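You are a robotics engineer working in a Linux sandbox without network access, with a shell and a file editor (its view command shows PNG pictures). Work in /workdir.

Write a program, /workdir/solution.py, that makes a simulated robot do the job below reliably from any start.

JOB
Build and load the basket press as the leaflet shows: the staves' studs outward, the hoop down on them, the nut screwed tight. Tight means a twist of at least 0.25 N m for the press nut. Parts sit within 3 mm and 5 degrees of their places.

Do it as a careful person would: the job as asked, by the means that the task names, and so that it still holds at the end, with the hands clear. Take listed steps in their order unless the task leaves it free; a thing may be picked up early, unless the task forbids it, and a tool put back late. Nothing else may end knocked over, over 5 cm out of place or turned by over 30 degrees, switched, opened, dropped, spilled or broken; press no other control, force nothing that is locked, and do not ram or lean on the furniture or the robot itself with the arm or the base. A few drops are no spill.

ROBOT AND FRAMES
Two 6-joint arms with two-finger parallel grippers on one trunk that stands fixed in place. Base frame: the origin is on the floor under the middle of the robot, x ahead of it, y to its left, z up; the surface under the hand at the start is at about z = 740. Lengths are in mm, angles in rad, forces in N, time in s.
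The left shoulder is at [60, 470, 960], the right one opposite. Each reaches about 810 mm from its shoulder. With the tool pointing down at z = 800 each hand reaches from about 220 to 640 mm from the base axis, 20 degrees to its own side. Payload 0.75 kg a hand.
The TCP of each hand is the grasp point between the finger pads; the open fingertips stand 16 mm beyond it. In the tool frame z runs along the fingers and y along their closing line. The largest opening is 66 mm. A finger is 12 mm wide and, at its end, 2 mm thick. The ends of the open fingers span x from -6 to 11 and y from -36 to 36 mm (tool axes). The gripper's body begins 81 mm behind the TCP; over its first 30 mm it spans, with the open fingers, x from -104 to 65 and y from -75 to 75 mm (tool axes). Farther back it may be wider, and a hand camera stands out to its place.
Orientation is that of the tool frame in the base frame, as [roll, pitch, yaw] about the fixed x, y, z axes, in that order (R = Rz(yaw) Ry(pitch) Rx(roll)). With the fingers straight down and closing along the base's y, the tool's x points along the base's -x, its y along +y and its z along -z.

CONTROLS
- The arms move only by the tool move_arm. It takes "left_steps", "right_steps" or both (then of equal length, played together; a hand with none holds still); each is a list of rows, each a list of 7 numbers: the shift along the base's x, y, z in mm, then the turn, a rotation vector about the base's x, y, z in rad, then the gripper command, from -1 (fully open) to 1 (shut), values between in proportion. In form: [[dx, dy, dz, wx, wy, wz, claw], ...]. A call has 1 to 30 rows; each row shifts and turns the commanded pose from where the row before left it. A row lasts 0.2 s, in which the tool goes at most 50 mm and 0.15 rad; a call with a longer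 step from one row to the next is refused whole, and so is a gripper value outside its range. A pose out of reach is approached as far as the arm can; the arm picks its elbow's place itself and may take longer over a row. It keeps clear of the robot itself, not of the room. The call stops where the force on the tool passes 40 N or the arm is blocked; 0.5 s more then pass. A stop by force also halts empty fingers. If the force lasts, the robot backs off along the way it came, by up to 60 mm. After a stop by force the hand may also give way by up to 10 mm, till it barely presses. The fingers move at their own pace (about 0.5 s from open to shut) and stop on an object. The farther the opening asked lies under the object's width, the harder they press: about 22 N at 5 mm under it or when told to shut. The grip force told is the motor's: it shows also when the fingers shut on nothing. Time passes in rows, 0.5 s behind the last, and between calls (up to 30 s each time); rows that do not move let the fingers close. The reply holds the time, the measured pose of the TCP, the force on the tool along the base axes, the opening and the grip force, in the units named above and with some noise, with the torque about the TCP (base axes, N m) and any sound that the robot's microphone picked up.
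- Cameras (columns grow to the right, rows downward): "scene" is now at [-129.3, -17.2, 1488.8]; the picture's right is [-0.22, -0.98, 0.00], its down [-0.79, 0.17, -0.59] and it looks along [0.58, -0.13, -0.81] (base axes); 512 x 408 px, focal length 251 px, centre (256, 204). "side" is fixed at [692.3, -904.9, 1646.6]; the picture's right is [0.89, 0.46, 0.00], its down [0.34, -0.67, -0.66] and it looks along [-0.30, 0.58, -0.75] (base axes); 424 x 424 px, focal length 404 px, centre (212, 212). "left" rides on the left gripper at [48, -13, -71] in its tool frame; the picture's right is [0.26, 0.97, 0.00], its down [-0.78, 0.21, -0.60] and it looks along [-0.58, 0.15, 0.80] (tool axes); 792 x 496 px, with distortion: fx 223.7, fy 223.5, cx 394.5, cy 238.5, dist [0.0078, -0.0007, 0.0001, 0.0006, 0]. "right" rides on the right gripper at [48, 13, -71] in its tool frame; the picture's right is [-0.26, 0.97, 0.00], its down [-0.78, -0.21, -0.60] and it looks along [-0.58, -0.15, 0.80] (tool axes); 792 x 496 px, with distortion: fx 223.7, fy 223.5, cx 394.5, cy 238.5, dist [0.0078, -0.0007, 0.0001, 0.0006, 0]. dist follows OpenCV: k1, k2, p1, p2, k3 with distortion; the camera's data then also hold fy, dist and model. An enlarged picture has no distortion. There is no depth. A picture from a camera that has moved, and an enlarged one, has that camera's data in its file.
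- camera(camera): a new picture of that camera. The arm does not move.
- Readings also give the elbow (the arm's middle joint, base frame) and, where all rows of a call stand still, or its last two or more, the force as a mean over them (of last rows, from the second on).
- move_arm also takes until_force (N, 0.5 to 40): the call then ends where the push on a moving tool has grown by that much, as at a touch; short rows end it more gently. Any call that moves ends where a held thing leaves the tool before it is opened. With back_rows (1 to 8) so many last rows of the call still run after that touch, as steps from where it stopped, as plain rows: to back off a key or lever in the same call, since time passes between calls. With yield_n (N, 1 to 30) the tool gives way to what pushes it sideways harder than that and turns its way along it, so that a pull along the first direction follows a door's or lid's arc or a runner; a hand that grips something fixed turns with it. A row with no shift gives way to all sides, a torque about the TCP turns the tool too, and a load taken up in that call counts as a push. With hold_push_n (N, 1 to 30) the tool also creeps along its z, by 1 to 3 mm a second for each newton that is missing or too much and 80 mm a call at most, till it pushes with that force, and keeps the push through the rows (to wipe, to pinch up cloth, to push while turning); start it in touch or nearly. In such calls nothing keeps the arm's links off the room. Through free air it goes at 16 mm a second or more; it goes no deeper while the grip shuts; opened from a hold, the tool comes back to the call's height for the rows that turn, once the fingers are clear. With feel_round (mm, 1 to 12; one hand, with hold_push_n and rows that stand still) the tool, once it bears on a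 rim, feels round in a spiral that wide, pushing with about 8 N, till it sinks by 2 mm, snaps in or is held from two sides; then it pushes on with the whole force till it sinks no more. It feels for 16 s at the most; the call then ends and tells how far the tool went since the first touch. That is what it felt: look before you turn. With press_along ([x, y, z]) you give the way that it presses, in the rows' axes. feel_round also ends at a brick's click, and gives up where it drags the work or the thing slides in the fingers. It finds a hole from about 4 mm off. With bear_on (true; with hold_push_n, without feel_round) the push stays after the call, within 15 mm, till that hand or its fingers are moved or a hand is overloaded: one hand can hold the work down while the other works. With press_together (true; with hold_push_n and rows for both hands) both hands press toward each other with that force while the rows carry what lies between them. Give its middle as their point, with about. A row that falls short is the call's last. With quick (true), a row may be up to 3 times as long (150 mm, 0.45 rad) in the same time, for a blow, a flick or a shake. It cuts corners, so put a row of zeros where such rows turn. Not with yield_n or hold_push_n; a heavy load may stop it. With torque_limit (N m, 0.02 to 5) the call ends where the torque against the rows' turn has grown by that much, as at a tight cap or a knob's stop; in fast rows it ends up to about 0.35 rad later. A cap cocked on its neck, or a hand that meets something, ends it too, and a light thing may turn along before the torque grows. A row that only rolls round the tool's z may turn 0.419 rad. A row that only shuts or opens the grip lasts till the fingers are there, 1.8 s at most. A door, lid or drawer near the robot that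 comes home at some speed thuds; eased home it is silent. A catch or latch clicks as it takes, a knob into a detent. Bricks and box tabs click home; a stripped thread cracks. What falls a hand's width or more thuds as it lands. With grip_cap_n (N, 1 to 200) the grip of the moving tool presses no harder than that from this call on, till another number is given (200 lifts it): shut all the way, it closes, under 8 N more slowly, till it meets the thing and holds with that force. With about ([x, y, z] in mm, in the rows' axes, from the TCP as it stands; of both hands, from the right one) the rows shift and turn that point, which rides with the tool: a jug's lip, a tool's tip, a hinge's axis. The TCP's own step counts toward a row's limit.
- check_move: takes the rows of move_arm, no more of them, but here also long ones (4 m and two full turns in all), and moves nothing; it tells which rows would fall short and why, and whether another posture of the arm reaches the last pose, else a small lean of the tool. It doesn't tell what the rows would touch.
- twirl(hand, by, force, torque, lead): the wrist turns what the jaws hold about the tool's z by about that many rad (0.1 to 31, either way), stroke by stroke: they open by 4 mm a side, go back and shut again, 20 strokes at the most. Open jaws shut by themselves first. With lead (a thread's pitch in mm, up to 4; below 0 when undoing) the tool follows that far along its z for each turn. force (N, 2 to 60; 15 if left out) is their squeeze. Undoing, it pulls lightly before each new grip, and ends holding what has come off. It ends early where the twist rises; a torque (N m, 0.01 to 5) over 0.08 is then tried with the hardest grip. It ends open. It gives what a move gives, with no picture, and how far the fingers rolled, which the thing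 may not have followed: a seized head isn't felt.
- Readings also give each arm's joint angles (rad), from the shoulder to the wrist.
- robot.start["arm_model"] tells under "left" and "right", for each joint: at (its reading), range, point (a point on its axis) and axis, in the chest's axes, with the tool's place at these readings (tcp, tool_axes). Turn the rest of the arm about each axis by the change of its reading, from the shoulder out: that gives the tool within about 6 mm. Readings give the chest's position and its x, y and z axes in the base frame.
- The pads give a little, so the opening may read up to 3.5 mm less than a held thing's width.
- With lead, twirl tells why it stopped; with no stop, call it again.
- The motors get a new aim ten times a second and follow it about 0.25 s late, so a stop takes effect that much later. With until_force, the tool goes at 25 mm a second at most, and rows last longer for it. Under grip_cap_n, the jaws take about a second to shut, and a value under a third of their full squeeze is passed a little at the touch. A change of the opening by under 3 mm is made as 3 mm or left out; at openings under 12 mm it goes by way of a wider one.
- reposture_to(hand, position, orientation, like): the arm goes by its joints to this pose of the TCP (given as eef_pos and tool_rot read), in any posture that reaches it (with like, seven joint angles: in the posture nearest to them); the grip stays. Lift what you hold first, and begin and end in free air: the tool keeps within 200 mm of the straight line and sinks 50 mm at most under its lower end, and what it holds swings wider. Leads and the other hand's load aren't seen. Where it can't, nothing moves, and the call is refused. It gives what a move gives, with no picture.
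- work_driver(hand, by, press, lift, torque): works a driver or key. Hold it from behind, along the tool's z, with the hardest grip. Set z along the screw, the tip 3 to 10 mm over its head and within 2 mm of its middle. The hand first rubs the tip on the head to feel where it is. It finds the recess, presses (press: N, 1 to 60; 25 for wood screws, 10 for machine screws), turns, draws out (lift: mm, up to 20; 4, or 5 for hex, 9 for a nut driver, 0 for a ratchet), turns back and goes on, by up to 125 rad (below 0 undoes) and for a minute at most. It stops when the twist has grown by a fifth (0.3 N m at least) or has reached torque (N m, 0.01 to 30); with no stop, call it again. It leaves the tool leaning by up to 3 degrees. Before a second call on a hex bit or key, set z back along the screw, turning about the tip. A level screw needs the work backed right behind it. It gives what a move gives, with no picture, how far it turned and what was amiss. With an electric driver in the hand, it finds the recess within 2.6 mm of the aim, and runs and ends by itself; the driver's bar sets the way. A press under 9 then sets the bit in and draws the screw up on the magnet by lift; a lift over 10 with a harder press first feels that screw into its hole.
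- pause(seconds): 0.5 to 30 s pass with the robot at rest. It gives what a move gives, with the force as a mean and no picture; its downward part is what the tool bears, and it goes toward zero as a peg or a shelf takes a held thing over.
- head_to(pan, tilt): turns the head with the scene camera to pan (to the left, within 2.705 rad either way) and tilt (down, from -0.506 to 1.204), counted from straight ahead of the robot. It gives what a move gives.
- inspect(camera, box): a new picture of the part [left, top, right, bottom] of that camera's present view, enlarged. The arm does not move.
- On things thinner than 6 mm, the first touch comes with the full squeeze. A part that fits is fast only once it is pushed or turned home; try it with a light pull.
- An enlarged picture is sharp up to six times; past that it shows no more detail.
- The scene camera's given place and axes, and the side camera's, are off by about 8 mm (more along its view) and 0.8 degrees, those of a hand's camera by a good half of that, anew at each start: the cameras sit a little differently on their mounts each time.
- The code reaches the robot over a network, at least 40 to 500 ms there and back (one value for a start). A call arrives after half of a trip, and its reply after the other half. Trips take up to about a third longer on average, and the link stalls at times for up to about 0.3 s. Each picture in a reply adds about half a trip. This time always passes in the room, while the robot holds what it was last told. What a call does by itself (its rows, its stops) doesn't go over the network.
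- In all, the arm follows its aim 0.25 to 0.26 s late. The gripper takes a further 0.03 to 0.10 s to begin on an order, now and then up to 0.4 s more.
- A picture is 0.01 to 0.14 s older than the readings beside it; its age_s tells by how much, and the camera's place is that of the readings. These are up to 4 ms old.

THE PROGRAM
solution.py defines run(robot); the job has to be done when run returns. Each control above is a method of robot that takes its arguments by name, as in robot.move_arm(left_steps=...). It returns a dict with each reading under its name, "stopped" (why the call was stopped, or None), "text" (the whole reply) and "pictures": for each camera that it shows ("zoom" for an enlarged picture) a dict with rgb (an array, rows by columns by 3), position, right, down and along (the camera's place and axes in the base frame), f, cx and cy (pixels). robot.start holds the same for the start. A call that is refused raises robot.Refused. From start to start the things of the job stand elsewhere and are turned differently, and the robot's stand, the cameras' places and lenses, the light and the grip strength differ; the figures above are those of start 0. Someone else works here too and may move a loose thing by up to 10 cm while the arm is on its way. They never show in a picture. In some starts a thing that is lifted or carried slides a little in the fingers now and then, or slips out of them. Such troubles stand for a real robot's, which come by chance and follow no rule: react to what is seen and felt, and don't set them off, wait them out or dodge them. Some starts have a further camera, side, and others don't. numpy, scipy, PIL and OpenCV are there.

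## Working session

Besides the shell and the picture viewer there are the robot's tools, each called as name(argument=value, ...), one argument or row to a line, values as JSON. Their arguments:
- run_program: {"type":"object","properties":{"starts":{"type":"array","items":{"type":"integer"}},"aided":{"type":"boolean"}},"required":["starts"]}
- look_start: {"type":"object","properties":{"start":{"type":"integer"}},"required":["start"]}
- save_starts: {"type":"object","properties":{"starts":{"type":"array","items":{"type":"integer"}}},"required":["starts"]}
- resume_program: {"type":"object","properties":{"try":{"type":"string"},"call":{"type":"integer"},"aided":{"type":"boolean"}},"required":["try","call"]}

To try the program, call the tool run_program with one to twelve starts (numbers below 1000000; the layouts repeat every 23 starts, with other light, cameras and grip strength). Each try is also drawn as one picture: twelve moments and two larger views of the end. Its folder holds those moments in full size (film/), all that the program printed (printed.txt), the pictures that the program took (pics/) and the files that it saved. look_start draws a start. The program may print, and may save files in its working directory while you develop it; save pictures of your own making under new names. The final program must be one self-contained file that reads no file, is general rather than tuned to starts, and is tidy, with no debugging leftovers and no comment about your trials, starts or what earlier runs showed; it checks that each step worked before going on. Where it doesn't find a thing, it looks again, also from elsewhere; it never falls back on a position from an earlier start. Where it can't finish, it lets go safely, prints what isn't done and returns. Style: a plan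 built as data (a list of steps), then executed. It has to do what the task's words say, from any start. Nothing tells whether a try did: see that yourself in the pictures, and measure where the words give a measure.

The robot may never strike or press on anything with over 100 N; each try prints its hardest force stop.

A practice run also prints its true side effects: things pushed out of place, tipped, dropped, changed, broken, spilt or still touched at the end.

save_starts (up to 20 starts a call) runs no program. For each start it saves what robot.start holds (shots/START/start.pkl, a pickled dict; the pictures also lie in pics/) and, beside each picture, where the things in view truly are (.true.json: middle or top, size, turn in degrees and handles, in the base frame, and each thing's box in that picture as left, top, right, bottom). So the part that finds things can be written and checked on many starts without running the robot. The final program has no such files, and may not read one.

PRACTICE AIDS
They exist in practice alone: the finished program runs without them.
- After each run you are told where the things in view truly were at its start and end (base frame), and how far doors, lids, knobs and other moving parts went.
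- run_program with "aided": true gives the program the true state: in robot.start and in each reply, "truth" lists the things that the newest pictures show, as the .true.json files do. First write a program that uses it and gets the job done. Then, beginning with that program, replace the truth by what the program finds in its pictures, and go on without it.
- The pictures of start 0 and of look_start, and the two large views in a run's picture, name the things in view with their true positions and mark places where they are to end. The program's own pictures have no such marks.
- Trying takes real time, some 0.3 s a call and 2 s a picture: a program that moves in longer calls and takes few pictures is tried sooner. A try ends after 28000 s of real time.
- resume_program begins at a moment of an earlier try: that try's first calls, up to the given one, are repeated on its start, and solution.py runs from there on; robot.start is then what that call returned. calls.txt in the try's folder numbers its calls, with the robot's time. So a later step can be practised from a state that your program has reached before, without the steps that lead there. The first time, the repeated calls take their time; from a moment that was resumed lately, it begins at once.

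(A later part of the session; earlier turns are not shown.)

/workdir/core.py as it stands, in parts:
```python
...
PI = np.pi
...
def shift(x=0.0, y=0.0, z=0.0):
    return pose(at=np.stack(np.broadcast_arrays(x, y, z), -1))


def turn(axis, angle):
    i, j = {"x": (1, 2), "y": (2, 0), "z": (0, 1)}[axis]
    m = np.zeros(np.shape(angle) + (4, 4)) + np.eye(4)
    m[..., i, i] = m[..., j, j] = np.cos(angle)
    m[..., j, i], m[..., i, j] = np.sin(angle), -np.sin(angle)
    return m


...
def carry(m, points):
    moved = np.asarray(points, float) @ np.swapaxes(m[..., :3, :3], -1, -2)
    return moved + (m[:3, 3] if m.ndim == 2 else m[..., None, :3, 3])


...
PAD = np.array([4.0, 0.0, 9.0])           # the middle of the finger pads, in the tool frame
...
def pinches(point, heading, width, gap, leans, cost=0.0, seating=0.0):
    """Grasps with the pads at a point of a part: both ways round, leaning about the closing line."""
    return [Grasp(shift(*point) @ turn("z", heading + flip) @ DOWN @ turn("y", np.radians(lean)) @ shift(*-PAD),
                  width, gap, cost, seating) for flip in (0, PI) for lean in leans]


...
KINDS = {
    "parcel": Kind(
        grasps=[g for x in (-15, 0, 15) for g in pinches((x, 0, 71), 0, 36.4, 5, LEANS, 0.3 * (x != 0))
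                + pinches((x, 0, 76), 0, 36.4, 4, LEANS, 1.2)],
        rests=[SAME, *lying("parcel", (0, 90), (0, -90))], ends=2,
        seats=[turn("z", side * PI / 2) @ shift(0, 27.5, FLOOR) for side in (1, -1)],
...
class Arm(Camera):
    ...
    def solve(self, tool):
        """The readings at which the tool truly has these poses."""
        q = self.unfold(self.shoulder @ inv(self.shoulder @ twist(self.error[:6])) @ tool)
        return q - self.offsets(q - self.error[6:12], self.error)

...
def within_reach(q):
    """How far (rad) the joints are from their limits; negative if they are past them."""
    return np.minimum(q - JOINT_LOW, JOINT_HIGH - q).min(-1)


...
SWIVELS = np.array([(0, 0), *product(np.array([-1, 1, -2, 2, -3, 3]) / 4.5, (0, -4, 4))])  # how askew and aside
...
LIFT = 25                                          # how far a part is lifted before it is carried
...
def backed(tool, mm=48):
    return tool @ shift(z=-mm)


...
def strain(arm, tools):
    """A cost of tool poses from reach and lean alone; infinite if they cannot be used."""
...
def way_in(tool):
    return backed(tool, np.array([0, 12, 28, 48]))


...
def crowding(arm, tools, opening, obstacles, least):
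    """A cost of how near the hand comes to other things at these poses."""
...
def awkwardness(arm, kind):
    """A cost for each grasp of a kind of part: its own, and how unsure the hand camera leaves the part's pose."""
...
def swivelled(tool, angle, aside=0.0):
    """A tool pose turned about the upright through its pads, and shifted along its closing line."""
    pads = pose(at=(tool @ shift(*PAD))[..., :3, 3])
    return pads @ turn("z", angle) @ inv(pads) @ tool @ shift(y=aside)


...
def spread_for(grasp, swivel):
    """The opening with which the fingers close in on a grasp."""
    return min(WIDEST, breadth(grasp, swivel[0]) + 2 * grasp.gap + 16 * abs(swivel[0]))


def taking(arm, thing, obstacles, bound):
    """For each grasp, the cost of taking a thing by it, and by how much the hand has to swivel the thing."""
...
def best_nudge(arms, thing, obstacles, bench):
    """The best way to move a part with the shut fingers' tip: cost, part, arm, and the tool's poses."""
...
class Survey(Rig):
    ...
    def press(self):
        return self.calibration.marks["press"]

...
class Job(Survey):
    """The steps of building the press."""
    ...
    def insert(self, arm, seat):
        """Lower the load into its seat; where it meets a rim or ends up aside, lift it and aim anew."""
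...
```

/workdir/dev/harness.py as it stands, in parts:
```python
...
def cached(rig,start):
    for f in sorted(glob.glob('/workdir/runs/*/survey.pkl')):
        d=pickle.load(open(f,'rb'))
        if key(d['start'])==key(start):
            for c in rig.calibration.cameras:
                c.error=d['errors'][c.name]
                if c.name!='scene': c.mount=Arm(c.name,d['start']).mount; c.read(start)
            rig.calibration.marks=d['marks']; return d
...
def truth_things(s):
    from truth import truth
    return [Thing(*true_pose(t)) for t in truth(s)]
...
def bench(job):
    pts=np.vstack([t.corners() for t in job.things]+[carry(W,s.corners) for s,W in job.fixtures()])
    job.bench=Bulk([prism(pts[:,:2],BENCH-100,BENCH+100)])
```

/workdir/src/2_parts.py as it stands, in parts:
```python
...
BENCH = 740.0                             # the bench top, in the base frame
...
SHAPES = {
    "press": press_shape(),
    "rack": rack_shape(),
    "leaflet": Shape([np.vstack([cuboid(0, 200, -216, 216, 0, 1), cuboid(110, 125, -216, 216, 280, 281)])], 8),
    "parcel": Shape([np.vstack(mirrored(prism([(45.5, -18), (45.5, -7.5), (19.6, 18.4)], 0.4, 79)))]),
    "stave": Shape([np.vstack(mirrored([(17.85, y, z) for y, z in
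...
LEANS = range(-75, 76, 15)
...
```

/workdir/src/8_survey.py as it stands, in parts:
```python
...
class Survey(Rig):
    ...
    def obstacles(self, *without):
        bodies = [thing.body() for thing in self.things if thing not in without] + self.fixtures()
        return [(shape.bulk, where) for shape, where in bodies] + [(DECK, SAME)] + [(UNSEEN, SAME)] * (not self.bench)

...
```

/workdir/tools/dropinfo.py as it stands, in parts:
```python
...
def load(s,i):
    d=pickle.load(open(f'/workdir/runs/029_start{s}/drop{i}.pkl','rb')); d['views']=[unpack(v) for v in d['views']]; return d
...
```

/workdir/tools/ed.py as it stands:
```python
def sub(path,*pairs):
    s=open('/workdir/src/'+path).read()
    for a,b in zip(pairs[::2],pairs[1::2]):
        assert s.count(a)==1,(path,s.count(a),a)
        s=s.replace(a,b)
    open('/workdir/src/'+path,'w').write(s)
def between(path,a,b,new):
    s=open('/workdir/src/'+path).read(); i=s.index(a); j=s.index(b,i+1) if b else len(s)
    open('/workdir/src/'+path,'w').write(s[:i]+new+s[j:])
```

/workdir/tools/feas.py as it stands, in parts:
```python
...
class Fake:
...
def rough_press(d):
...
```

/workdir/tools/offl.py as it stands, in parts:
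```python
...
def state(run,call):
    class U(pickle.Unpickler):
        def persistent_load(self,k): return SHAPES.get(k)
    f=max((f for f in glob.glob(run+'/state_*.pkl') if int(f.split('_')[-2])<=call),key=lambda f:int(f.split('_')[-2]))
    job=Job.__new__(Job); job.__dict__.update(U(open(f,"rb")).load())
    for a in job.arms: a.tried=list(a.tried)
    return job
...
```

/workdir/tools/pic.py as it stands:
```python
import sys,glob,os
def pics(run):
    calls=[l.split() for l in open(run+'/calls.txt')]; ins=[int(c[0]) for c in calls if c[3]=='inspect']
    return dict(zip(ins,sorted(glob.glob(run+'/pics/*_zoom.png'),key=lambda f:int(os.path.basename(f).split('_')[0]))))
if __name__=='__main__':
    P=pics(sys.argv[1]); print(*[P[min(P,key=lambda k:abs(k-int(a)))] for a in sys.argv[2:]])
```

```bash
cd /workdir && cat tools/mont.py | head -20; python3 tools/mont.py /tmp/m.jpg runs/062_start152/o0170_locate.jpg runs/062_start152/o0223_locate.jpg runs/062_start152/o0273_locate.jpg runs/062_start152/o0326_locate.jpg runs/062_start152/o0380_locate.jpg runs/062_start152/o0387_in_hand.jpg; cat tools/offl.py | head -50
```

```text
import sys, numpy as np, cv2
def mont(ims, cols, out, scale=1.0, labels=None):
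    ims=[cv2.imread(i) if isinstance(i,str) else i for i in ims]
    ims=[cv2.resize(i,None,fx=scale,fy=scale,interpolation=cv2.INTER_AREA if scale<1 else cv2.INTER_CUBIC) for i in ims]
    h=max(i.shape[0] for i in ims); w=max(i.shape[1] for i in ims)
    rows=(len(ims)+cols-1)//cols
    M=np.zeros((rows*h,cols*w,3),np.uint8)
    for k,i in enumerate(ims):
        r,c=divmod(k,cols); M[r*h:r*h+i.shape[0],c*w:c*w+i.shape[1]]=i
        if labels: cv2.putText(M,str(labels[k]),(c*w+4,r*h+16),0,0.55,(0,255,255),2)
    cv2.imwrite(out,M)
if __name__=='__main__':
    mont(sys.argv[4:],int(sys.argv[2]),sys.argv[1],float(sys.argv[3]),[s.split('/')[-1][:-4] for s in sys.argv[4:]])
"""Offline: a job from a state dump, and views from saved pictures."""
import sys,json; sys.path[:0]=['/workdir/dev','/workdir/tools']
from harness import *
from pic import pics
def state(run,call):
    class U(pickle.Unpickler):
        def persistent_load(self,k): return SHAPES.get(k)
    f=max((f for f in glob.glob(run+'/state_*.pkl') if int(f.split('_')[-2])<=call),key=lambda f:int(f.split('_')[-2]))
    job=Job.__new__(Job); job.__dict__.update(U(open(f,"rb")).load())
    for a in job.arms: a.tried=list(a.tried)
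    return job
def view_at(job,arm,run,call,width):
    P=pics(run); f=P[min(P,key=lambda k:abs(k-call))]; d=json.load(open(f[:-4]+'.json'))
    arm.told=camera_pose({k:np.array(d[k]) for k in('right','down','along','position')}); arm.q=arm.unfold(arm.told@inv(arm.mount)); arm.width=width
    return View(cv2.imread(f)[...,::-1].copy(),d['f'],(d['cx']-.5,d['cy']-.5),arm.place(arm.told,arm.error),arm.screens(1.5)[:2])Traceback (most recent call last):
  File "/workdir/tools/mont.py", line 13, in <module>
    mont(sys.argv[4:],int(sys.argv[2]),sys.argv[1],float(sys.argv[3]),[s.split('/')[-1][:-4] for s in sys.argv[4:]])
                      ~~~^^^^^^^^^^^^^
ValueError: invalid literal for int() with base 10: 'runs/062_start152/o0170_locate.jpg'
```

```bash
cd /workdir && python3 tools/mont.py /tmp/m.jpg 3 0.6 runs/062_start152/o0170_locate.jpg runs/062_start152/o0223_locate.jpg runs/062_start152/o0273_locate.jpg runs/062_start152/o0326_locate.jpg runs/062_start152/o0380_locate.jpg runs/062_start152/o0387_in_hand.jpg; ls runs/062_start152 | grep state | head -12; ls runs/062_start152/film; grep -n "stopped\|Stopped" runs/062_start152/printed.txt | head
```

```text
state_0000_0.0.pkl
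state_0014_8.6.pkl
state_0064_169.6.pkl
state_0105_231.7.pkl
state_0130_311.2.pkl
state_0149_354.3.pkl
state_0167_401.3.pkl
state_0221_495.8.pkl
state_0271_606.0.pkl
state_0324_720.4.pkl
state_0377_834.3.pkl
state_0394_898.6.pkl
00_0s.png
01_59s.png
02_103s.png
03_190s.png
04_339s.png
05_560s.png
06_803s.png
07_1134s.png
08_1399s.png
09_1723s.png
10_2014s.png
11_2359s.png
```

View /tmp/m.jpg

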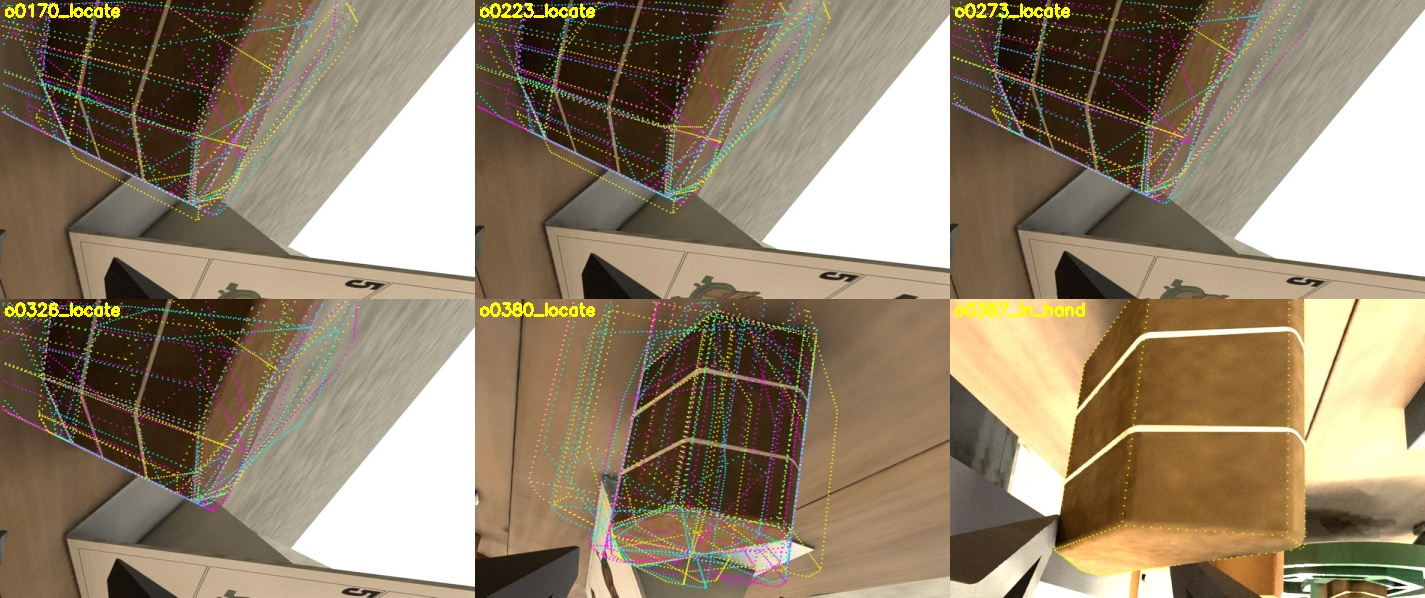

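```bash
cd /workdir && cat > /tmp/n.py <<'E'
import sys; sys.path.insert(0,'tools')
from offl import *
np.set_printoptions(precision=1,suppress=True,linewidth=160)
for call in (167,221,271,324,377):
    job=state('runs/062_start152',call)
    p=[t for t in job.things if t.kind=='parcel' and t.seat is None][0]
    cost,_,arm,tools=best_nudge(job.arms,p,job.obstacles(p),job.bench)
    print(call,p.where[:3,3],np.degrees(np.arctan2(p.where[1,0],p.where[0,0])).round(1),cost,arm and arm.side)
    if arm:
        tip=carry(tools,[(4.7,0,16)])[:,0]; print('  tip',tip[0],tip[-1],'z axis',tools[0][:3,2],'y',tools[0][:3,1], 'reach',within_reach(arm.solve(tools)).round(2)[[0,-1]])
    print('  taking',[taking(a,p,job.obstacles(p),20)[0].min().round(1) for a in job.arms])
print([ (t.kind,t.where[:3,3].round()) for t in job.things if np.linalg.norm(t.where[:2,3]-p.where[:2,3])<200])
E
OMP_NUM_THREADS=1 python3 /tmp/n.py; grep -n "STOPPED\|settle" runs/062_start152/log.txt | head -5; grep -n "def take_stock" -A60 src/8_survey.py
```

```text
167 [647.6  81.1 740.4] 71.3 7.093342479245341 1
  tip [621.6  19.1 755. ] [647.2  81.  755. ] z axis [ 0.6 -0.3 -0.7] y [ 0.7 -0.3  0.7] reach [0.  0.1]
  taking [np.float64(inf), np.float64(inf)]
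221 [647.6  81.5 740. ] 71.4 7.088234230983727 1
  tip [621.5  19.3 755. ] [647.2  81.2 755. ] z axis [ 0.6 -0.3 -0.7] y [ 0.7 -0.3  0.7] reach [0.  0.1]
  taking [np.float64(inf), np.float64(inf)]
271 [651.1  84.8 739.9] 72.1 7.090622818073971 1
  tip [625.   22.9 755. ] [650.7  84.8 755. ] z axis [ 0.6 -0.3 -0.7] y [ 0.7 -0.3  0.7] reach [0.  0.1]
  taking [np.float64(inf), np.float64(inf)]
324 [651.   84.7 739.7] 72.0 7.090104145111692 1
  tip [624.9  22.9 755. ] [650.6  84.8 755. ] z axis [ 0.6 -0.3 -0.7] y [ 0.7 -0.3  0.7] reach [0.  0.1]
  taking [np.float64(inf), np.float64(inf)]
377 [650.9  84.5 739.7] 72.2 7.081932438772458 1
  tip [624.7  23.1 755. ] [650.4  85.  755. ] z axis [ 0.6 -0.3 -0.7] y [ 0.7 -0.3  0.7] reach [0.  0.1]
  taking [np.float64(inf), np.float64(6.5)]
[('stave', array([630., 249., 739.])), ('parcel', array([651.,  85., 740.]))]
68:   STOPPED 392 stopped in row 5 (left hand): the held thing left the tool; the commanded pose is now the measured one
102:      settle False 5 [-0.6 -0.2  0.9 -0.1 -0.2 -0. ]
434:   STOPPED 1092 stopped in row 5 (right hand): the torque grew by the amount asked; the commanded pose is now the measured one
109:    def take_stock(self, turned=False):
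110-        """Find all the parts that are not in the press; look from other sides if turned, or while some are missing."""
111-        seated = [thing for thing in self.things if thing.seat is not None]
112-        wanted = list(STOCK)
113-        for thing in seated:
114-            wanted.remove(thing.kind)
115-        self.park()
116-        views = [self.panorama()]
117-        if not self.scenery:
118-            leaflet = Evidence(views, self.fixtures(), self.press[1, 3]).leaflet()
119-            self.scenery = [(SHAPES["leaflet"], leaflet.where)] * int(leaflet.score > 0.3)
120-        known = self.fixtures() + [thing.body() for thing in seated]
121-        hints = [(thing.kind, thing.where) for thing in self.things if thing.seat is None]
122-        hints += [(kind, self.press @ seat) for kind in wanted[:1] for seat in KINDS[kind].seats if self.bench]
123-        for again in range(3):
124-            views = views[:1] + views[1:][-8:] + self.overviews(next(self.headings) if again or turned else 0)
125-            loose, missing = inventory(views, known, wanted, self.press[1, 3], hints)
126-            if not missing:
127-                break
128-        self.things = seated + loose
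129-        if not self.bench:
130-            corners = [carry(where, shape.corners) for shape, where in self.fixtures()[:2] + [t.body() for t in loose]]
131-            self.bench = Bulk([prism(np.vstack(corners)[:, :2], BENCH - 100, BENCH + 100)])
132-
133-
```

View /workdir/runs/062_start152/film/05_560s.png

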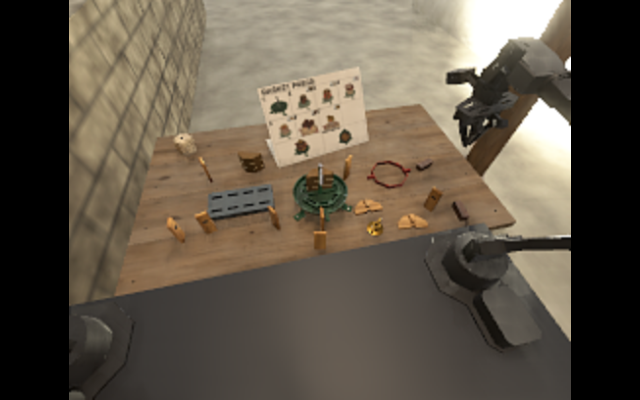

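```bash
cd /workdir && for d in runs/*_start{14,37,60,83,106,129}; do [ -f $d/log.txt ] && { echo $d; grep -E "^==|^## .*(fetch|parcel)|STOCK|PRINT" $d/log.txt | head -9 | cut -c1-170; }; done 2>/dev/null; grep -n "^def taking" -B45 -A45 core.py
```

```text
runs/022_start60
runs/026_start83
STOCK 1 9 views missing [] odd 59s
## 98 fetch t=223
runs/027_start83
STOCK 1 9 views missing [] odd 39s
## 98 fetch t=220
## 98 fill parcel 1 t=220
== 98 parcel 1 right from [323. 126. 740.] to [ 461. -150.  790.] more 0 cost 1.5 w 36.4 pad [15.  0. 71.] lean 30 swivel 0.00 0.5s
## 121 fill parcel 0 t=293
== 121 parcel 0 left from [649.  81. 740.] to [360.  60. 740.] more 1 cost 8.4 w 36.4 pad [ 0.  0. 71.] lean 45 swivel 0.67 0.5s
PRINT Trouble: the parcel is not seen well in the fingers
STOCK 2 9 views missing [] odd parcel[641.  64. 740.]~parcel[-17.  -1.  -0.  -0.  -0.  30.] 18s
== 184 parcel 0 left from [641.  64. 740.] to [ 406. -150.  790.] more 0 cost 5.0 w 36.4 pad [15.  0. 76.] lean 45 swivel 0.22 0.6s
1249-
1250-def way_down(tool):
1251-    return shift(z=np.array([0, 9, 18, 27])) @ tool
1252-
1253-
1254-def crowding(arm, tools, opening, obstacles, least):
1255-    """A cost of how near the hand comes to other things at these poses."""
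1256-    middles, radii = arm.balls(arm.solve(tools), opening)
1257-    if (middles[..., 2] - 1.25 * radii).min() < BENCH + min(0.5, 2 * least):
1258-        return np.inf
1259-    gap = gaps(middles, radii, obstacles, 12.0, floor=0).min()
1260-    return 0.08 * (12 - gap) if gap > least else np.inf
1261-
1262-
1263-@lru_cache(maxsize=None)
1264-def awkwardness(arm, kind):
1265-    """A cost for each grasp of a kind of part: its own, and how unsure the hand camera leaves the part's pose."""
1266-    costs, shape, blank = [], SHAPES[kind], np.zeros((*arm.size[::-1] // 4, 3))
1267-    for grasp in KINDS[kind].grasps:
1268-        view = View(blank, arm.f / 4, arm.centre / 4, grasp.pose @ arm.lens(), fingers(grasp.pose, grasp.width, 3))
1269-        pads = grasp.pose @ shift(*PAD)
1270-        points, _, normals = sight(view, shape, SAME, most=9999)
1271-        lever = levers(view, pads, points, normals) * IN_HAND
1272-        values, axes = np.linalg.eigh(lever.T @ lever + np.eye(6))
1273-        doubts = [apart(shape, SAME, pads @ twist(step) @ inv(pads)) for step in (axes / np.sqrt(values)).T * IN_HAND]
1274-        costs.append(grasp.cost + 0.5 * max(length(doubts) - 1.2, 0))
1275-    return np.array(costs)
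1276-
1277-
1278-def swivelled(tool, angle, aside=0.0):
1279-    """A tool pose turned about the upright through its pads, and shifted along its closing line."""
1280-    pads = pose(at=(tool @ shift(*PAD))[..., :3, 3])
1281-    return pads @ turn("z", angle) @ inv(pads) @ tool @ shift(y=aside)
1282-
1283-
1284-def breadth(grasp, angle):
1285-    """How far apart the fingers are when they meet a part askew."""
1286-    return grasp.width / np.cos(angle) + 16 * np.abs(np.tan(angle))
1287-
1288-
1289-def spread_for(grasp, swivel):
1290-    """The opening with which the fingers close in on a grasp."""
1291-    return min(WIDEST, breadth(grasp, swivel[0]) + 2 * grasp.gap + 16 * abs(swivel[0]))
1292-
1293-
1294:def taking(arm, thing, obstacles, bound):
1295-    """For each grasp, the cost of taking a thing by it, and by how much the hand has to swivel the thing."""
1296-    grasps, height = KINDS[thing.kind].grasps, thing.corners()[:, 2].min() - BENCH
1297-    where = shift(z=max(0, -height)) @ thing.where
1298-    tools = swivelled(where @ np.array([grasp.pose for grasp in grasps])[:, None], *SWIVELS.T)
1299-    costs = strain(arm, tools) + awkwardness(arm, thing.kind)[:, None] + np.sqrt(np.abs(SWIVELS)) @ (4, 0.05)
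1300-    costs += 1.5 * np.array([[arm.tried.count((thing.kind, k))] for k in range(len(grasps))])
1301-    hemmed, with_it = height > 30, (obstacles + [(thing.shape.bulk, where)], 1)
1302-    costs[:, 1:] += np.inf if hemmed else 0
1303-    least, swivels = np.full(len(grasps), float(bound)), np.zeros((len(grasps), 2))
1304-    for k, j in zip(*np.unravel_index(np.argsort(costs, axis=None), costs.shape)):
1305-        if costs[k, j] < min(least[k], least.min() + 0.8 if j else bound):
1306-            cost = costs[k, j] + crowding(arm, way_in(tools[k, j]), spread_for(grasps[k], SWIVELS[j]),
1307-                                          *(with_it if j else (obstacles, -1 if hemmed else 2)))
1308-            if cost < least[k]:
1309-                least[k], swivels[k] = cost, SWIVELS[j]
1310-    return np.where(least < bound, least, np.inf), swivels
1311-
1312-
1313-def in_press(kind, where):
1314-    return carry(where, SHAPES[kind].middle)[2] > BENCH + RING
1315-
1316-
1317-def parting(kind, goal):
1318-    """Where a part is let go that is to end at a goal."""
1319-    return shift(z=max(KINDS[kind].drop, 0) * in_press(kind, goal)) @ goal
1320-
1321-
1322-def putting(arm, kind, goals, costs, obstacles, before):
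1323-    """For each grasp, the cost of putting a part at the best of the goals, and that goal's number."""
1324-    grasps = KINDS[kind].grasps
1325-    least, chosen = np.full(len(grasps), np.inf), np.zeros(len(grasps), int)
1326-    for k in np.argsort(before):
1327-        if before[k] + costs.min() < least.min() + 1.5:
1328-            totals = strain(arm, goals @ grasps[k].pose) + costs + before[k]
1329-            if in_press(kind, goals[0]):
1330-                entries = goals[:, None] @ pose(at=KINDS[kind].entries) @ grasps[k].pose
1331-                totals += np.where(within_reach(arm.solve(entries)).max(1) > 0.02, grasps[k].seating, np.inf)
1332-            for j in np.argsort(totals)[:12]:
1333-                if totals[j] < least[k]:
1334-                    tool, width = parting(kind, goals[j]) @ grasps[k].pose, grasps[k].width
1335-                    cost = totals[j] + max(crowding(arm, way_in(tool), width + 2 * LET_GO, obstacles, 0),
1336-                                           crowding(arm, way_down(tool), width, obstacles, 0))
1337-                    if cost < least[k]:
1338-                        least[k], chosen[k] = cost, j
1339-    return least, chosen
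```

```bash
cd /workdir && grep -n "^SWIVELS" -A2 core.py; grep -n "^def strain" -B12 -A14 core.py; grep -n '"parcel": ' -B2 -A10 core.py | head -80; cat > /tmp/n.py <<'E'
import sys; sys.path.insert(0,'tools')
from offl import *
np.set_printoptions(precision=2,suppress=True,linewidth=160)
for call in (167,377):
    job=state('runs/062_start152',call)
    p=[t for t in job.things if t.kind=='parcel' and t.seat is None][0]
    arm=job.arms[1]; obstacles=job.obstacles(p)
    grasps=KINDS['parcel'].grasps
    tools = swivelled(p.where @ np.array([g.pose for g in grasps])[:, None], *SWIVELS.T)
    costs = strain(arm, tools)
    wr=within_reach(arm.solve(tools))
    print(call, len(grasps), np.isfinite(costs).sum())
    for k,j in zip(*np.where(wr>-0.08)):
        a=crowding(arm, way_in(tools[k, j]), spread_for(grasps[k], SWIVELS[j]), obstacles, 1)
        b=crowding(arm, way_in(tools[k, j]), spread_for(grasps[k], SWIVELS[j]), [(p.shape.bulk,p.where)], 1)
        if np.isfinite(b) or j==0: print('  ',k,SWIVELS[j],'wr %.3f cost %.2f others %.2f self %.2f'%(wr[k,j],costs[k,j],a,b),'z',tools[k,j][:3,2],'pad',carry(grasps[k].pose,PAD))
E
OMP_NUM_THREADS=1 python3 /tmp/n.py
```

```text
1139:SWIVELS = np.array([(0, 0), *product(np.array([-1, 1, -2, 2, -3, 3]) / 4.5, (0, -4, 4))])  # how askew and aside
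1140-IN_HAND = np.array([2.5, 1, 2.5, 0.02, 0.05, 0.03])  # how a part may shift and turn between the pads
1141-CARES = [(25, 0.12), (16, 0.05), (10, 0), (4, 0), (0, 0)]  # the room kept on a way, and how it grows from its ends
1224-def raised(arm, tool):
1225-    """A tool pose as far over the given one as the arm reaches, up to a hand's width."""
1226-    tools = shift(z=np.array([110, 90, 70, 50, 35, 25])) @ tool
1227-    return tools[np.argmax(np.r_[within_reach(arm.solve(tools[:-1])) > -0.03, True])]
1228-
1229-
1230-def off_bench(arm, tools):
1231-    """For which tool poses the hand's body keeps off the bench."""
1232-    balls = arm.hand()
1233-    return (tools[..., 2, :3] @ balls[:, :3].T + tools[..., 2, 3:] > BENCH + 0.5 + 1.25 * balls[:, 3]).all(-1)
1234-
1235-
1236:def strain(arm, tools):
1237-    """A cost of tool poses from reach and lean alone; infinite if they cannot be used."""
1238-    q, lifted, back = (arm.solve(t) for t in (tools, shift(z=LIFT) @ tools, backed(tools)))
1239-    spare = np.minimum(np.minimum(within_reach(q), within_reach(lifted)), within_reach(back))
1240-    lean = np.arccos(np.clip(-tools[..., 2, 2], -1, 1))
1241-    cost = 0.6 * lean ** 2 + 4 * np.maximum(0.2 - spare, 0)
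1242-    usable = (spare > 0) & (lean < 1.4) & (np.abs(back - q).max(-1) < 0.9) & off_bench(arm, tools)
1243-    return np.where(usable, cost, np.inf)
1244-
1245-
1246-def way_in(tool):
1247-    return backed(tool, np.array([0, 12, 28, 48]))
1248-
1249-
1250-def way_down(tool):
206-    "rack": rack_shape(),
207-    "leaflet": Shape([np.vstack([cuboid(0, 200, -216, 216, 0, 1), cuboid(110, 125, -216, 216, 280, 281)])], 8),
208:    "parcel": Shape([np.vstack(mirrored(prism([(45.5, -18), (45.5, -7.5), (19.6, 18.4)], 0.4, 79)))]),
209-    "stave": Shape([np.vstack(mirrored([(17.85, y, z) for y, z in
210-                                        ((-4.9, 0), (4.9, 0), (4.9, 98.5), (2, 104), (-4.9, 104))])),
211-                    cuboid(-6.8, 6.8, 4.9, 9.8, 67.7, 73.6)]),
212-    "hoop": Shape(wall(63, 66.1, 0, 15.6, 8) + mirrored(cuboid(66.1, 91.8, -3, 3, 0, 15.6)), 3),
213-    "board": Shape(mirrored(prism([(8.4, -24.9), (50.4, -24.9), (50.4, -4.8), (20.8, 24.8), (8.4, 24.8)], 0, 11.8))
214-                   + [cuboid(-8.4, 8.4, -17.3, 24.8, 0, 11.8), cuboid(-6.7, 6.7, -9.4, 18, 11.8, 26.3)]),
215-    "block": Shape([cuboid(-12.9, 12.9, -33.8, 33.8, 0, 25.6)]),
216-    "nut": Shape([lathe((28.1, 0), (28.1, 3.7), sides=32), lathe((13.1, 3.7), (13.1, 24))]
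217-                 + wall(7.1, 13, 24, 25.9, 24) + mirrored(cuboid(11.2, 29.5, -2.9, 2.9, 10.4, 30.8))),
218-}
219-
220-# How the two log tints (red over blue, green over both) of each thing differ from the bench's.
221:TINTS = {"press": (-0.4, 0.5), "rack": (-0.55, 0.0), "parcel": (0.24, 0.09),
222-         "stave": (0.38, 0.11), "hoop": (0.3, -0.45), "board": (0.2, 0.07), "block": (0.05, -0.13), "nut": (0.5, 0.3)}
223-
224-DOWN = turn("y", PI)                      # the tool with its fingers straight down
225-PAD = np.array([4.0, 0.0, 9.0])           # the middle of the finger pads, in the tool frame
226-
227-Grasp = namedtuple("Grasp", "pose width gap cost seating")  # seating: a further cost for work in the press
228-Kind = namedtuple("Kind", "grasps rests seats twins entries gate slack play leeway ends tips berth drop",
229-                  defaults=[1, [], 0, -1.5])
230-
231-
--
270-# The hoop is best pinched along its radius: held by the sides of an ear, it can swing down in a weak grip.
271-KINDS = {
272:    "parcel": Kind(
273-        grasps=[g for x in (-15, 0, 15) for g in pinches((x, 0, 71), 0, 36.4, 5, LEANS, 0.3 * (x != 0))
274-                + pinches((x, 0, 76), 0, 36.4, 4, LEANS, 1.2)],
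275-        rests=[SAME, *lying("parcel", (0, 90), (0, -90))], ends=2,
276-        seats=[turn("z", side * PI / 2) @ shift(0, 27.5, FLOOR) for side in (1, -1)],
277-        twins=[SAME], entries=[(0, 16, 34), (0, 6, 100)], gate=16, slack=1.0, play=1.2, leeway=1.8),
278-    "stave": Kind(
279-        grasps=pinches((0, 0, 92), 0, 10, 7, LEANS) + pinches((0, 0, 91), PI / 2, 36, 5, LEANS, 2.5, 4)
280-        + [g for x in (-10, 10) for g in pinches((x, 0, 94), 0, 10, 7, (-68, -52, 52, 68), 0.6)]
281-        + pinches((0, 0, 50), 0, 10, 7, (-110, -90, -70, 70, 90, 110), 3, 5)
282-        + [g for y, z in product((-5, 5), (30, 55, 85))
167 132 84
   30 [ 0.67 -4.  ] wr 0.008 cost 1.14 others inf self 0.82 z [ 0.24 -0.66 -0.71] pad [-15.   0.  76.]
   35 [0.67 4.  ] wr -0.026 cost inf others 0.00 self 0.80 z [ 0.24 -0.66 -0.71] pad [-15.   0.  76.]
   74 [ 0.67 -4.  ] wr 0.023 cost 1.07 others inf self 0.82 z [ 0.24 -0.66 -0.71] pad [ 0.  0. 76.]
   79 [0.67 4.  ] wr -0.005 cost inf others 0.00 self 0.80 z [ 0.24 -0.66 -0.71] pad [ 0.  0. 76.]
377 132 88
   30 [ 0.67 -4.  ] wr 0.023 cost 1.08 others inf self 0.82 z [ 0.25 -0.66 -0.71] pad [-15.   0.  76.]
   35 [0.67 4.  ] wr -0.006 cost inf others 0.00 self 0.80 z [ 0.25 -0.66 -0.71] pad [-15.   0.  76.]
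   74 [ 0.67 -4.  ] wr 0.038 cost 1.02 others inf self 0.82 z [ 0.25 -0.66 -0.71] pad [ 0.  0. 76.]
   79 [0.67 4.  ] wr 0.014 cost 1.12 others 0.00 self 0.80 z [ 0.25 -0.66 -0.71] pad [ 0.  0. 76.]
```

```bash
cd /workdir && grep -n "^def within_reach" -B8 -A10 core.py; grep -n "^LEANS\|^LIFT\|^JOINT_" core.py; grep -n "^def pinches" -A12 core.py; grep -n "    def solve" -A32 core.py; python3 - <<'E'
import pickle,glob
f=sorted(glob.glob('/workdir/shots/*/start.pkl'))[0]
d=pickle.load(open(f,'rb'))
for j in d['arm_model']['left']['joints'] if 'joints' in d['arm_model']['left'] else []: print(j)
print(d['arm_model']['left'].keys() if isinstance(d['arm_model']['left'],dict) else d['arm_model']['left'])
E
```

```text
957-
958-    def aim_for(self, q):
959-        """The aim that should bring the readings to q; a joint that is about there keeps the lag it has."""
960-        way = q - self.q
961-        kept = np.clip(self.q - self.aim, self.lag.at(self.q, 1), self.lag.at(self.q, -1))
962-        return q - kept - np.clip(np.abs(way) / 0.003, 0, 1) * (self.lag.at(q, np.sign(way)) - kept)
963-
964-
965:def within_reach(q):
966-    """How far (rad) the joints are from their limits; negative if they are past them."""
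967-    return np.minimum(q - JOINT_LOW, JOINT_HIGH - q).min(-1)
968-
969-
970-Sighting = namedtuple("Sighting", "camera told mark seen weights")
971-
972-
973-class Calibration:
974-    """Estimates the cameras' and arms' errors, and where the fixed things are, from sightings of those."""
975-
245:LEANS = range(-75, 76, 15)
765:JOINT_LOW = np.array([-2.0, -1.6, 0.42, -2.2, 0.2, -3.0])
766:JOINT_HIGH = np.array([2.0, 1.205, 2.9, 2.2, 2.12, 3.0])
1142:LIFT = 25                                          # how far a part is lifted before it is carried
232:def pinches(point, heading, width, gap, leans, cost=0.0, seating=0.0):
233-    """Grasps with the pads at a point of a part: both ways round, leaning about the closing line."""
234-    return [Grasp(shift(*point) @ turn("z", heading + flip) @ DOWN @ turn("y", np.radians(lean)) @ shift(*-PAD),
235-                  width, gap, cost, seating) for flip in (0, PI) for lean in leans]
236-
237-
238-def lying(kind, *turns):
239-    """Poses in which a part touches the bench once it is spun and then tilted by so many degrees."""
240-    shape = SHAPES[kind]
241-    poses = [turn("x", tilt) @ turn("z", spin) @ shift(*-shape.middle) for spin, tilt in np.radians(turns)]
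242-    return [shift(z=-carry(where, shape.corners)[:, 2].min()) @ where for where in poses]
243-
244-
928:    def solve(self, tool):
929-        """The readings at which the tool truly has these poses."""
930-        q = self.unfold(self.shoulder @ inv(self.shoulder @ twist(self.error[:6])) @ tool)
931-        return q - self.offsets(q - self.error[6:12], self.error)
932-
933-    def lens(self):
934-        """The hand camera's true pose in the tool frame."""
935-        return twist(self.error[15:]) @ self.mount
936-
937-    def place(self, told, error):
938-        return self.links(self.unfold(told @ inv(self.mount)), error)[2] @ twist(error[15:]) @ self.mount
939-
940-    def screens(self, margin):
941-        """The parts of this arm, as things that hide what lies behind them."""
942-        upper, fore, tool = self.links(self.q)
943-        return fingers(tool, self.width, margin) + [(PALM, tool, margin), (FOREARM, fore, margin + 5),
944-                                                    (UPPER_ARM, upper, margin + 5)]
945-
946-    def hand(self):
947-        """Balls (x, y, z, radius in the tool frame) that stand for the hand's body and its camera."""
948-        return np.vstack([HAND_BALLS, (*carry(self.lens(), (0, 0, -8)), 15)])
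949-
950-    def balls(self, q, opening):
951-        """Balls that stand for the hand and forearm: their middles for each row of readings, and radii."""
952-        _, fore, tool = self.links(q)
953-        skin, hand = SKIN + (0, opening / 2, 0), self.hand()
954-        middles = [carry(tool, skin), carry(tool, skin * (1, -1, 1)), carry(tool, hand[:, :3]),
955-                   carry(fore, ARM_BALLS[:, :3])]
956-        return np.concatenate(middles, 1), np.r_[np.zeros(2 * len(SKIN)), hand[:, 3], ARM_BALLS[:, 3]]
957-
958-    def aim_for(self, q):
959-        """The aim that should bring the readings to q; a joint that is about there keeps the lag it has."""
960-        way = q - self.q
dict_keys(['at', 'range', 'point', 'axis', 'slides', 'tcp', 'tool_axes'])
```

```bash
cd /workdir && cat > /tmp/n.py <<'E'
import sys; sys.path.insert(0,'tools')
from offl import *
np.set_printoptions(precision=3,suppress=True,linewidth=160)
d=pickle.load(open(sorted(glob.glob('/workdir/shots/*/start.pkl'))[0],'rb'))
print(d['arm_model']['left']['range'])
job=state('runs/062_start152',167)
p=[t for t in job.things if t.kind=='parcel' and t.seat is None][0]
arm=job.arms[1]; obstacles=job.obstacles(p)
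grasps=KINDS['parcel'].grasps
t=swivelled(p.where@grasps[79].pose,0.667,4)
print(arm.solve(t),arm.solve(shift(z=LIFT)@t),arm.solve(backed(t)))
for x,z,lean,sw,aside in product((-15,0,15),(71,76),range(-75,76,5),(0.44,0.55,0.667),(0,4)):
  for g in pinches((x,0,z),0,36.4,4,[lean]):
    t=swivelled(p.where@g.pose,sw,aside)
    s=strain(arm,t[None])[0]
    if np.isfinite(s):
        a=crowding(arm, way_in(t), spread_for(g,(sw,aside)), obstacles+[(p.shape.bulk,p.where)], 1)
        if np.isfinite(a): print(x,z,lean,sw,aside,'strain %.2f crowd %.2f'%(s,a),arm.solve(t))
E
OMP_NUM_THREADS=1 python3 /tmp/n.py; grep -n "    def unfold" -A28 core.py
```

```text
[[-3.05433, 3.05433], [-1.81514, 1.22173], [0.0, 0.0], [0.03491, 3.10669], [-3.05433, 3.05433], [-1.8326, 2.19911], [-3.05433, 3.05433]]
[-0.427  1.21   0.506 -0.698  0.95   1.066] [-0.427  1.176  0.489 -0.676  0.989  1.028] [-0.385  0.995  0.819 -0.764  0.901  1.186]
-15 76 -50 0.667 4 strain 1.11 crowd 0.81 [-0.437  1.169  0.633 -0.845  0.842  1.197]
0 76 -50 0.667 4 strain 1.06 crowd 0.81 [-0.412  1.157  0.657 -0.862  0.852  1.232]
901:    def unfold(self, tool):
902-        """The joint angles for tool poses, without errors; the elbow is straight if they are too far."""
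903-        wrist = tool[..., :3, 3] - 199.8 * tool[..., :3, 2] - self.shoulder[:3, 3]
904-        upper, crank = np.hypot(59.55, 300), np.arctan2(59.55, 300)
905-        bend = np.arccos(np.clip((length(wrist) ** 2 - upper ** 2 - 300 ** 2) / (600 * upper), -1, 1))
906-        q1 = np.arctan2(wrist[..., 1], wrist[..., 0])
907-        q2 = (np.arctan2(length(wrist[..., :2]), wrist[..., 2]) - crank
908-              - np.arctan2(300 * np.sin(bend), upper + 300 * np.cos(bend)))
909-        rest = inv(turn("z", q1) @ turn("y", q2 + bend + crank)) @ tool
910-        return np.stack([q1, q2, bend + crank, np.arctan2(rest[..., 1, 2], rest[..., 0, 2]),
911-                         np.arccos(np.clip(rest[..., 2, 2], -1, 1)),
912-                         np.arctan2(rest[..., 2, 1], -rest[..., 2, 0])], -1)
913-
914-    @staticmethod
915-    def offsets(q, error):
916-        """How far the joints truly stand from their readings."""
917-        return error[6:12] + burden(q) * (0, error[12], error[13], 0, error[14], 0)
918-
919-    def links(self, q, error=None):
920-        error = self.error if error is None else error
921-        base = self.shoulder @ twist(error[:6]) @ inv(self.shoulder)
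922-        return [base @ frame for frame in self.chain(q + self.offsets(q, error))]
923-
924-    def tool(self, q=None):
925-        """Where the tool truly is at these readings, or now."""
926-        return self.links(self.q if q is None else q)[2]
927-
928-    def solve(self, tool):
929-        """The readings at which the tool truly has these poses."""
```

```bash
cd /workdir && cat > /tmp/n.py <<'E'
import sys; sys.path.insert(0,'tools')
from offl import *
import harness
np.set_printoptions(precision=2,suppress=True,linewidth=160)
base=KINDS['parcel']
rng=np.random.default_rng(0)
jobs=[state('runs/062_start152',167)]
for r in ('runs/062_start153','runs/062_start154','runs/062_start155'):
    o=state(r,130); j=state('runs/062_start152',167)
    for a,b in zip(j.arms,o.arms): a.error=b.error
    jobs.append(j)
for name,extra in (('now',[]),('52',[-52,52]),('50',[-50,50]),('50,55',[-55,-50,50,55])):
    KINDS['parcel']=base._replace(grasps=base.grasps+[g for x in (-15,0,15) for g in pinches((x,0,76),0,36.4,4,extra,1.2)])
    awkwardness.cache_clear()
    out=[]
    for job in jobs:
        p=[t for t in job.things if t.kind=='parcel' and t.seat is None][0]
        w0=p.where.copy(); rng=np.random.default_rng(0); n=0
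        for i in range(20):
            p.where=shift(*rng.normal(0,2.5,2),0)@w0@turn('z',rng.normal(0,0.03))
            n+=np.isfinite(taking(job.arms[1],p,job.obstacles(p),20)[0].min())
        p.where=w0; out.append(int(n))
    print(name,out)
E
OMP_NUM_THREADS=1 python3 /tmp/n.py
```

```text
now [11, 11, 13, 14]
52 [11, 11, 13, 14]
50 [20, 20, 20, 20]
50,55 [20, 20, 20, 20]
```

```bash
cd /workdir && ls tools dev shots | head -120; for d in runs/0[3-6]*_start*; do s=${d##*start}; [ -f $d/state_0000* ] && echo -n "$((s%23)):$d "; done 2>/dev/null | tr ' ' '\n' | sort -n | awk -F: '{a[$1]=$2} END{for(k in a) print k,a[k]}' | sort -n
```

```text
dev:
__pycache__
b1.pkl
b2.pkl
bundle.py
cams0.pkl
chaos.py
core_028.py
core_baseline.py
core_v2.py
core_v3.py
core_v4.py
core_v5.py
core_v6.py
core_v7.py
core_v8.py
draw.py
drops.py
f0.py
f1.py
f2.py
f3.py
f4.py
f5.py
g0.py
g1.py
g2.py
g3.py
g4.py
g5.py
g6.py
geo.py
harness.py
hoopl.py
hoopx.py
hoopy.py
kin.py
par.py
recover.py
review.py
rig0.py
src_033
tipx.py
tracing.py
wrapper.py

shots:
0
1
10
11
12
13
14
15
16
17
18
19
2
20
21
22
3
4
5
6
7
8
9

tools:
__pycache__
bias.py
brief.sh
build.sh
det.py
dropinfo.py
dropinv.py
dropplan.py
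ed.py
feas.py
feasall.sh
inserts.py
long.py
mont.py
offl.py
pic.py
pshape.py
pshape2.py
reach0.py
score.py
seen.py
shares.py
sheet.py
slides.py
smoke.py
stock.py
stock2.py
stuck.py
tintv.py
trace.py
trace2.py
truth.py
tumb.py
0 runs/032_start115
1 runs/032_start116
6 runs/060_start144
7 runs/042_start122
8 runs/061_start146
9 runs/060_start147
10 runs/060_start148
11 runs/061_start149
12 runs/061_start150
13 runs/061_start151
14 runs/062_start152
15 runs/062_start153
16 runs/062_start154
17 runs/062_start155
18 runs/031_start110
19 runs/051_start134
20 runs/051_start135
21 runs/051_start136
22 runs/032_start114
```

```bash
cd /workdir && cat tools/feas.py | head -60; cat tools/feasall.sh; python3 - <<'E'
import glob,re
best={}
for d in sorted(glob.glob('/workdir/runs/*_start*')):
    s=int(d.split('start')[-1]); st=sorted(glob.glob(d+'/state_*.pkl'))
    if len(st)>8 and st[0].split('/')[-1].startswith('state_00'): best[s%23]=d.split('/')[-1]
print(sorted(best.items()))
E
```

```text
import sys,time
sys.path.insert(0,'/workdir/dev')
from harness import *
class Fake:
    def __init__(s,d): s.start=d
def rough_press(d):
    p=d['pictures']['scene']; im=p['rgb'].astype(float)
    g=(im[...,1]>1.15*im[...,0])&(im[...,1]>1.08*im[...,2])&(im[...,1]>15)
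    v,u=np.nonzero(g)
    ray=p['along']+np.outer((u+.5-p['cx'])/p['f'],p['right'])+np.outer((v+.5-p['cy'])/p['f'],p['down'])
    P=p['position']+ray*((790-p['position'][2])/ray[:,2])[:,None]
    P=P[(P[:,0]>200)&(P[:,0]<680)&(abs(P[:,1])<600)]
    c=np.median(P,0)
    for _ in range(5): c=P[np.linalg.norm(P-c,axis=1)<100].mean(0)
    return c
def desc(m):
    g=KINDS[m.thing.kind].grasps[m.grasp]; T=m.goal@g.pose; S=m.thing.where@g.pose
    return f"{m.thing.kind[:2]}{m.arm.name[0].upper()}{g.width:.0f}/{np.degrees(np.arccos(-S[2,2]*.99999)):.0f}/{np.degrees(np.arccos(-T[2,2]*.99999)):.0f}:{m.cost:.1f}"+('~%.2f,%d'%tuple(m.swivel) if m.swivel[0] else '')
if __name__=='__main__':
  for s in map(int,sys.argv[1:]):
    d=pickle.load(open(f'/workdir/shots/{s}/start.pkl','rb')); job=Job(Fake(d)); t0=time.time()
    if not cached(job,d):
        c=rough_press(d); P=shift(c[0],c[1],BENCH)
        job.calibration.marks={'press':P,'rack':P@shift(50,280)@turn('z',PI/2)}
    job.things=truth_things(s); bench(job); job.scenery=[(SHAPES['leaflet'],shift(job.press[0,3]+275,job.press[1,3]-20,BENCH))]
    out=[]
    rng=np.random.default_rng(s+int(os.environ.get('SEED',0)))
    for a in job.arms: a.error=rng.normal(size=len(a.spread))*a.spread*0.8
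    for t in job.things:
        if t.kind!="parcel" and job.shut_off(t):
            m,_=job.choose([t],0,(1,2)); out.append('F:'+(desc(m) if m else '!!'))
            if m: t.where=m.goal; t.moves+=1
    for kind in('parcel','stave','hoop','board','block','nut'):
        for seat in job.open_seats(kind):
            for i in range(4):
                m,more=job.choose([t for t in job.things if t.kind==kind and t.seat is None],seat); direct=not more
                if not m:
                    out.append('!!'+kind); t=[t for t in job.things if t.kind==kind and t.seat is None][0]; t.seat=seat; t.where=job.press@KINDS[kind].seats[seat]; break
                if m.cost>(4 if more else 2.2) or m.swivel[0] or (kind=='stave' and KINDS[kind].grasps[m.grasp].width>20): out.append(desc(m)+'>'*more)
                m.thing.where=m.goal
                if direct: m.thing.seat=seat; break
                m.thing.moves+=1
    print(s,job.press[:2,3].round(),round(length(job.press[:2,3]-(60,-470))),f'{time.time()-t0:.0f}s',' '.join(out),flush=True)
cd /workdir; export OMP_NUM_THREADS=1 OPENBLAS_NUM_THREADS=1; (python3 tools/feas.py 0 1 2 3 4 5 6 7 8 9 10 11 > /tmp/f1 2>&1 & python3 tools/feas.py 12 13 14 15 16 17 18 19 20 21 22 > /tmp/f2 2>&1; wait); cat /tmp/f1 /tmp/f2
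[(0, '032_start115'), (1, '032_start116'), (2, '027_start71'), (3, '027_start72'), (4, '022_start50'), (5, '028_start97'), (6, '060_start144'), (7, '042_start122'), (8, '061_start146'), (9, '060_start147'), (10, '060_start148'), (11, '061_start149'), (12, '061_start150'), (13, '061_start151'), (14, '062_start152'), (15, '062_start153'), (16, '062_start154'), (17, '062_start155'), (18, '031_start110'), (19, '051_start134'), (20, '051_start135'), (21, '051_start136'), (22, '032_start114')]
```

```bash
cd /workdir && python3 - <<'E'
import sys; sys.path.insert(0,'tools')
from ed import sub
sub('2_parts.py',"+ pinches((x, 0, 76), 0, 36.4, 4, LEANS, 1.2)],","+ pinches((x, 0, 76), 0, 36.4, 4, (*LEANS, -50, 50), 1.2)],")
E
tools/build.sh; cat > tools/margin.py <<'E'
import sys; sys.path[:0]=['/workdir/dev','/workdir/tools']
from feas import *
for s in map(int,sys.argv[1:]):
    d=pickle.load(open(f'/workdir/shots/{s}/start.pkl','rb')); job=Job(Fake(d))
    if not cached(job,d):
        c=rough_press(d); P=shift(c[0],c[1],BENCH)
        job.calibration.marks={'press':P,'rack':P@shift(50,280)@turn('z',PI/2)}
    job.things=truth_things(s); bench(job); job.scenery=[(SHAPES['leaflet'],shift(job.press[0,3]+275,job.press[1,3]-20,BENCH))]
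    rng=np.random.default_rng(s); out=[]
    for t in job.things:
        w0=t.where.copy(); obs=job.obstacles(*job.things)
        c0=min(taking(a,t,obs,20)[0].min() for a in job.arms)
        if c0<2.2: continue
        cs=[]
        for i in range(12):
            for a in job.arms: a.error=rng.normal(size=len(a.spread))*a.spread*0.8
            t.where=shift(*rng.normal(0,2.5,2),0)@w0@turn('z',rng.normal(0,0.03))
            cs.append(min(taking(a,t,obs,20)[0].min() for a in job.arms))
        t.where=w0
        for a in job.arms: a.error=a.error*0
        cs=np.array(cs)
        if cs.max()>4: out.append(f"{t.kind}{w0[:2,3].round()} ok {np.isfinite(cs).sum()}/12 med {np.median(cs):.1f}")
    print(s,'; '.join(out),flush=True)
E
export OMP_NUM_THREADS=1; (python3 tools/margin.py 0 1 2 3 4 5 6 7 8 9 10 11 > /tmp/f1 2>&1 & python3 tools/margin.py 12 13 14 15 16 17 18 19 20 21 22 > /tmp/f2 2>&1; wait); cat /tmp/f1 /tmp/f2
```

```text
0 
1 
2 
3 
4 
5 
6 stave[ 565. -158.] ok 12/12 med 3.9
7 
8 stave[567. -67.] ok 8/12 med 7.7
9 
10 
11 
12 stave[662.  -6.] ok 12/12 med 6.2
13 
14 parcel[645.  81.] ok 12/12 med 6.3
15 stave[665. -68.] ok 12/12 med 4.3
16 
17 
18 
19 
20 
21 
22 
```

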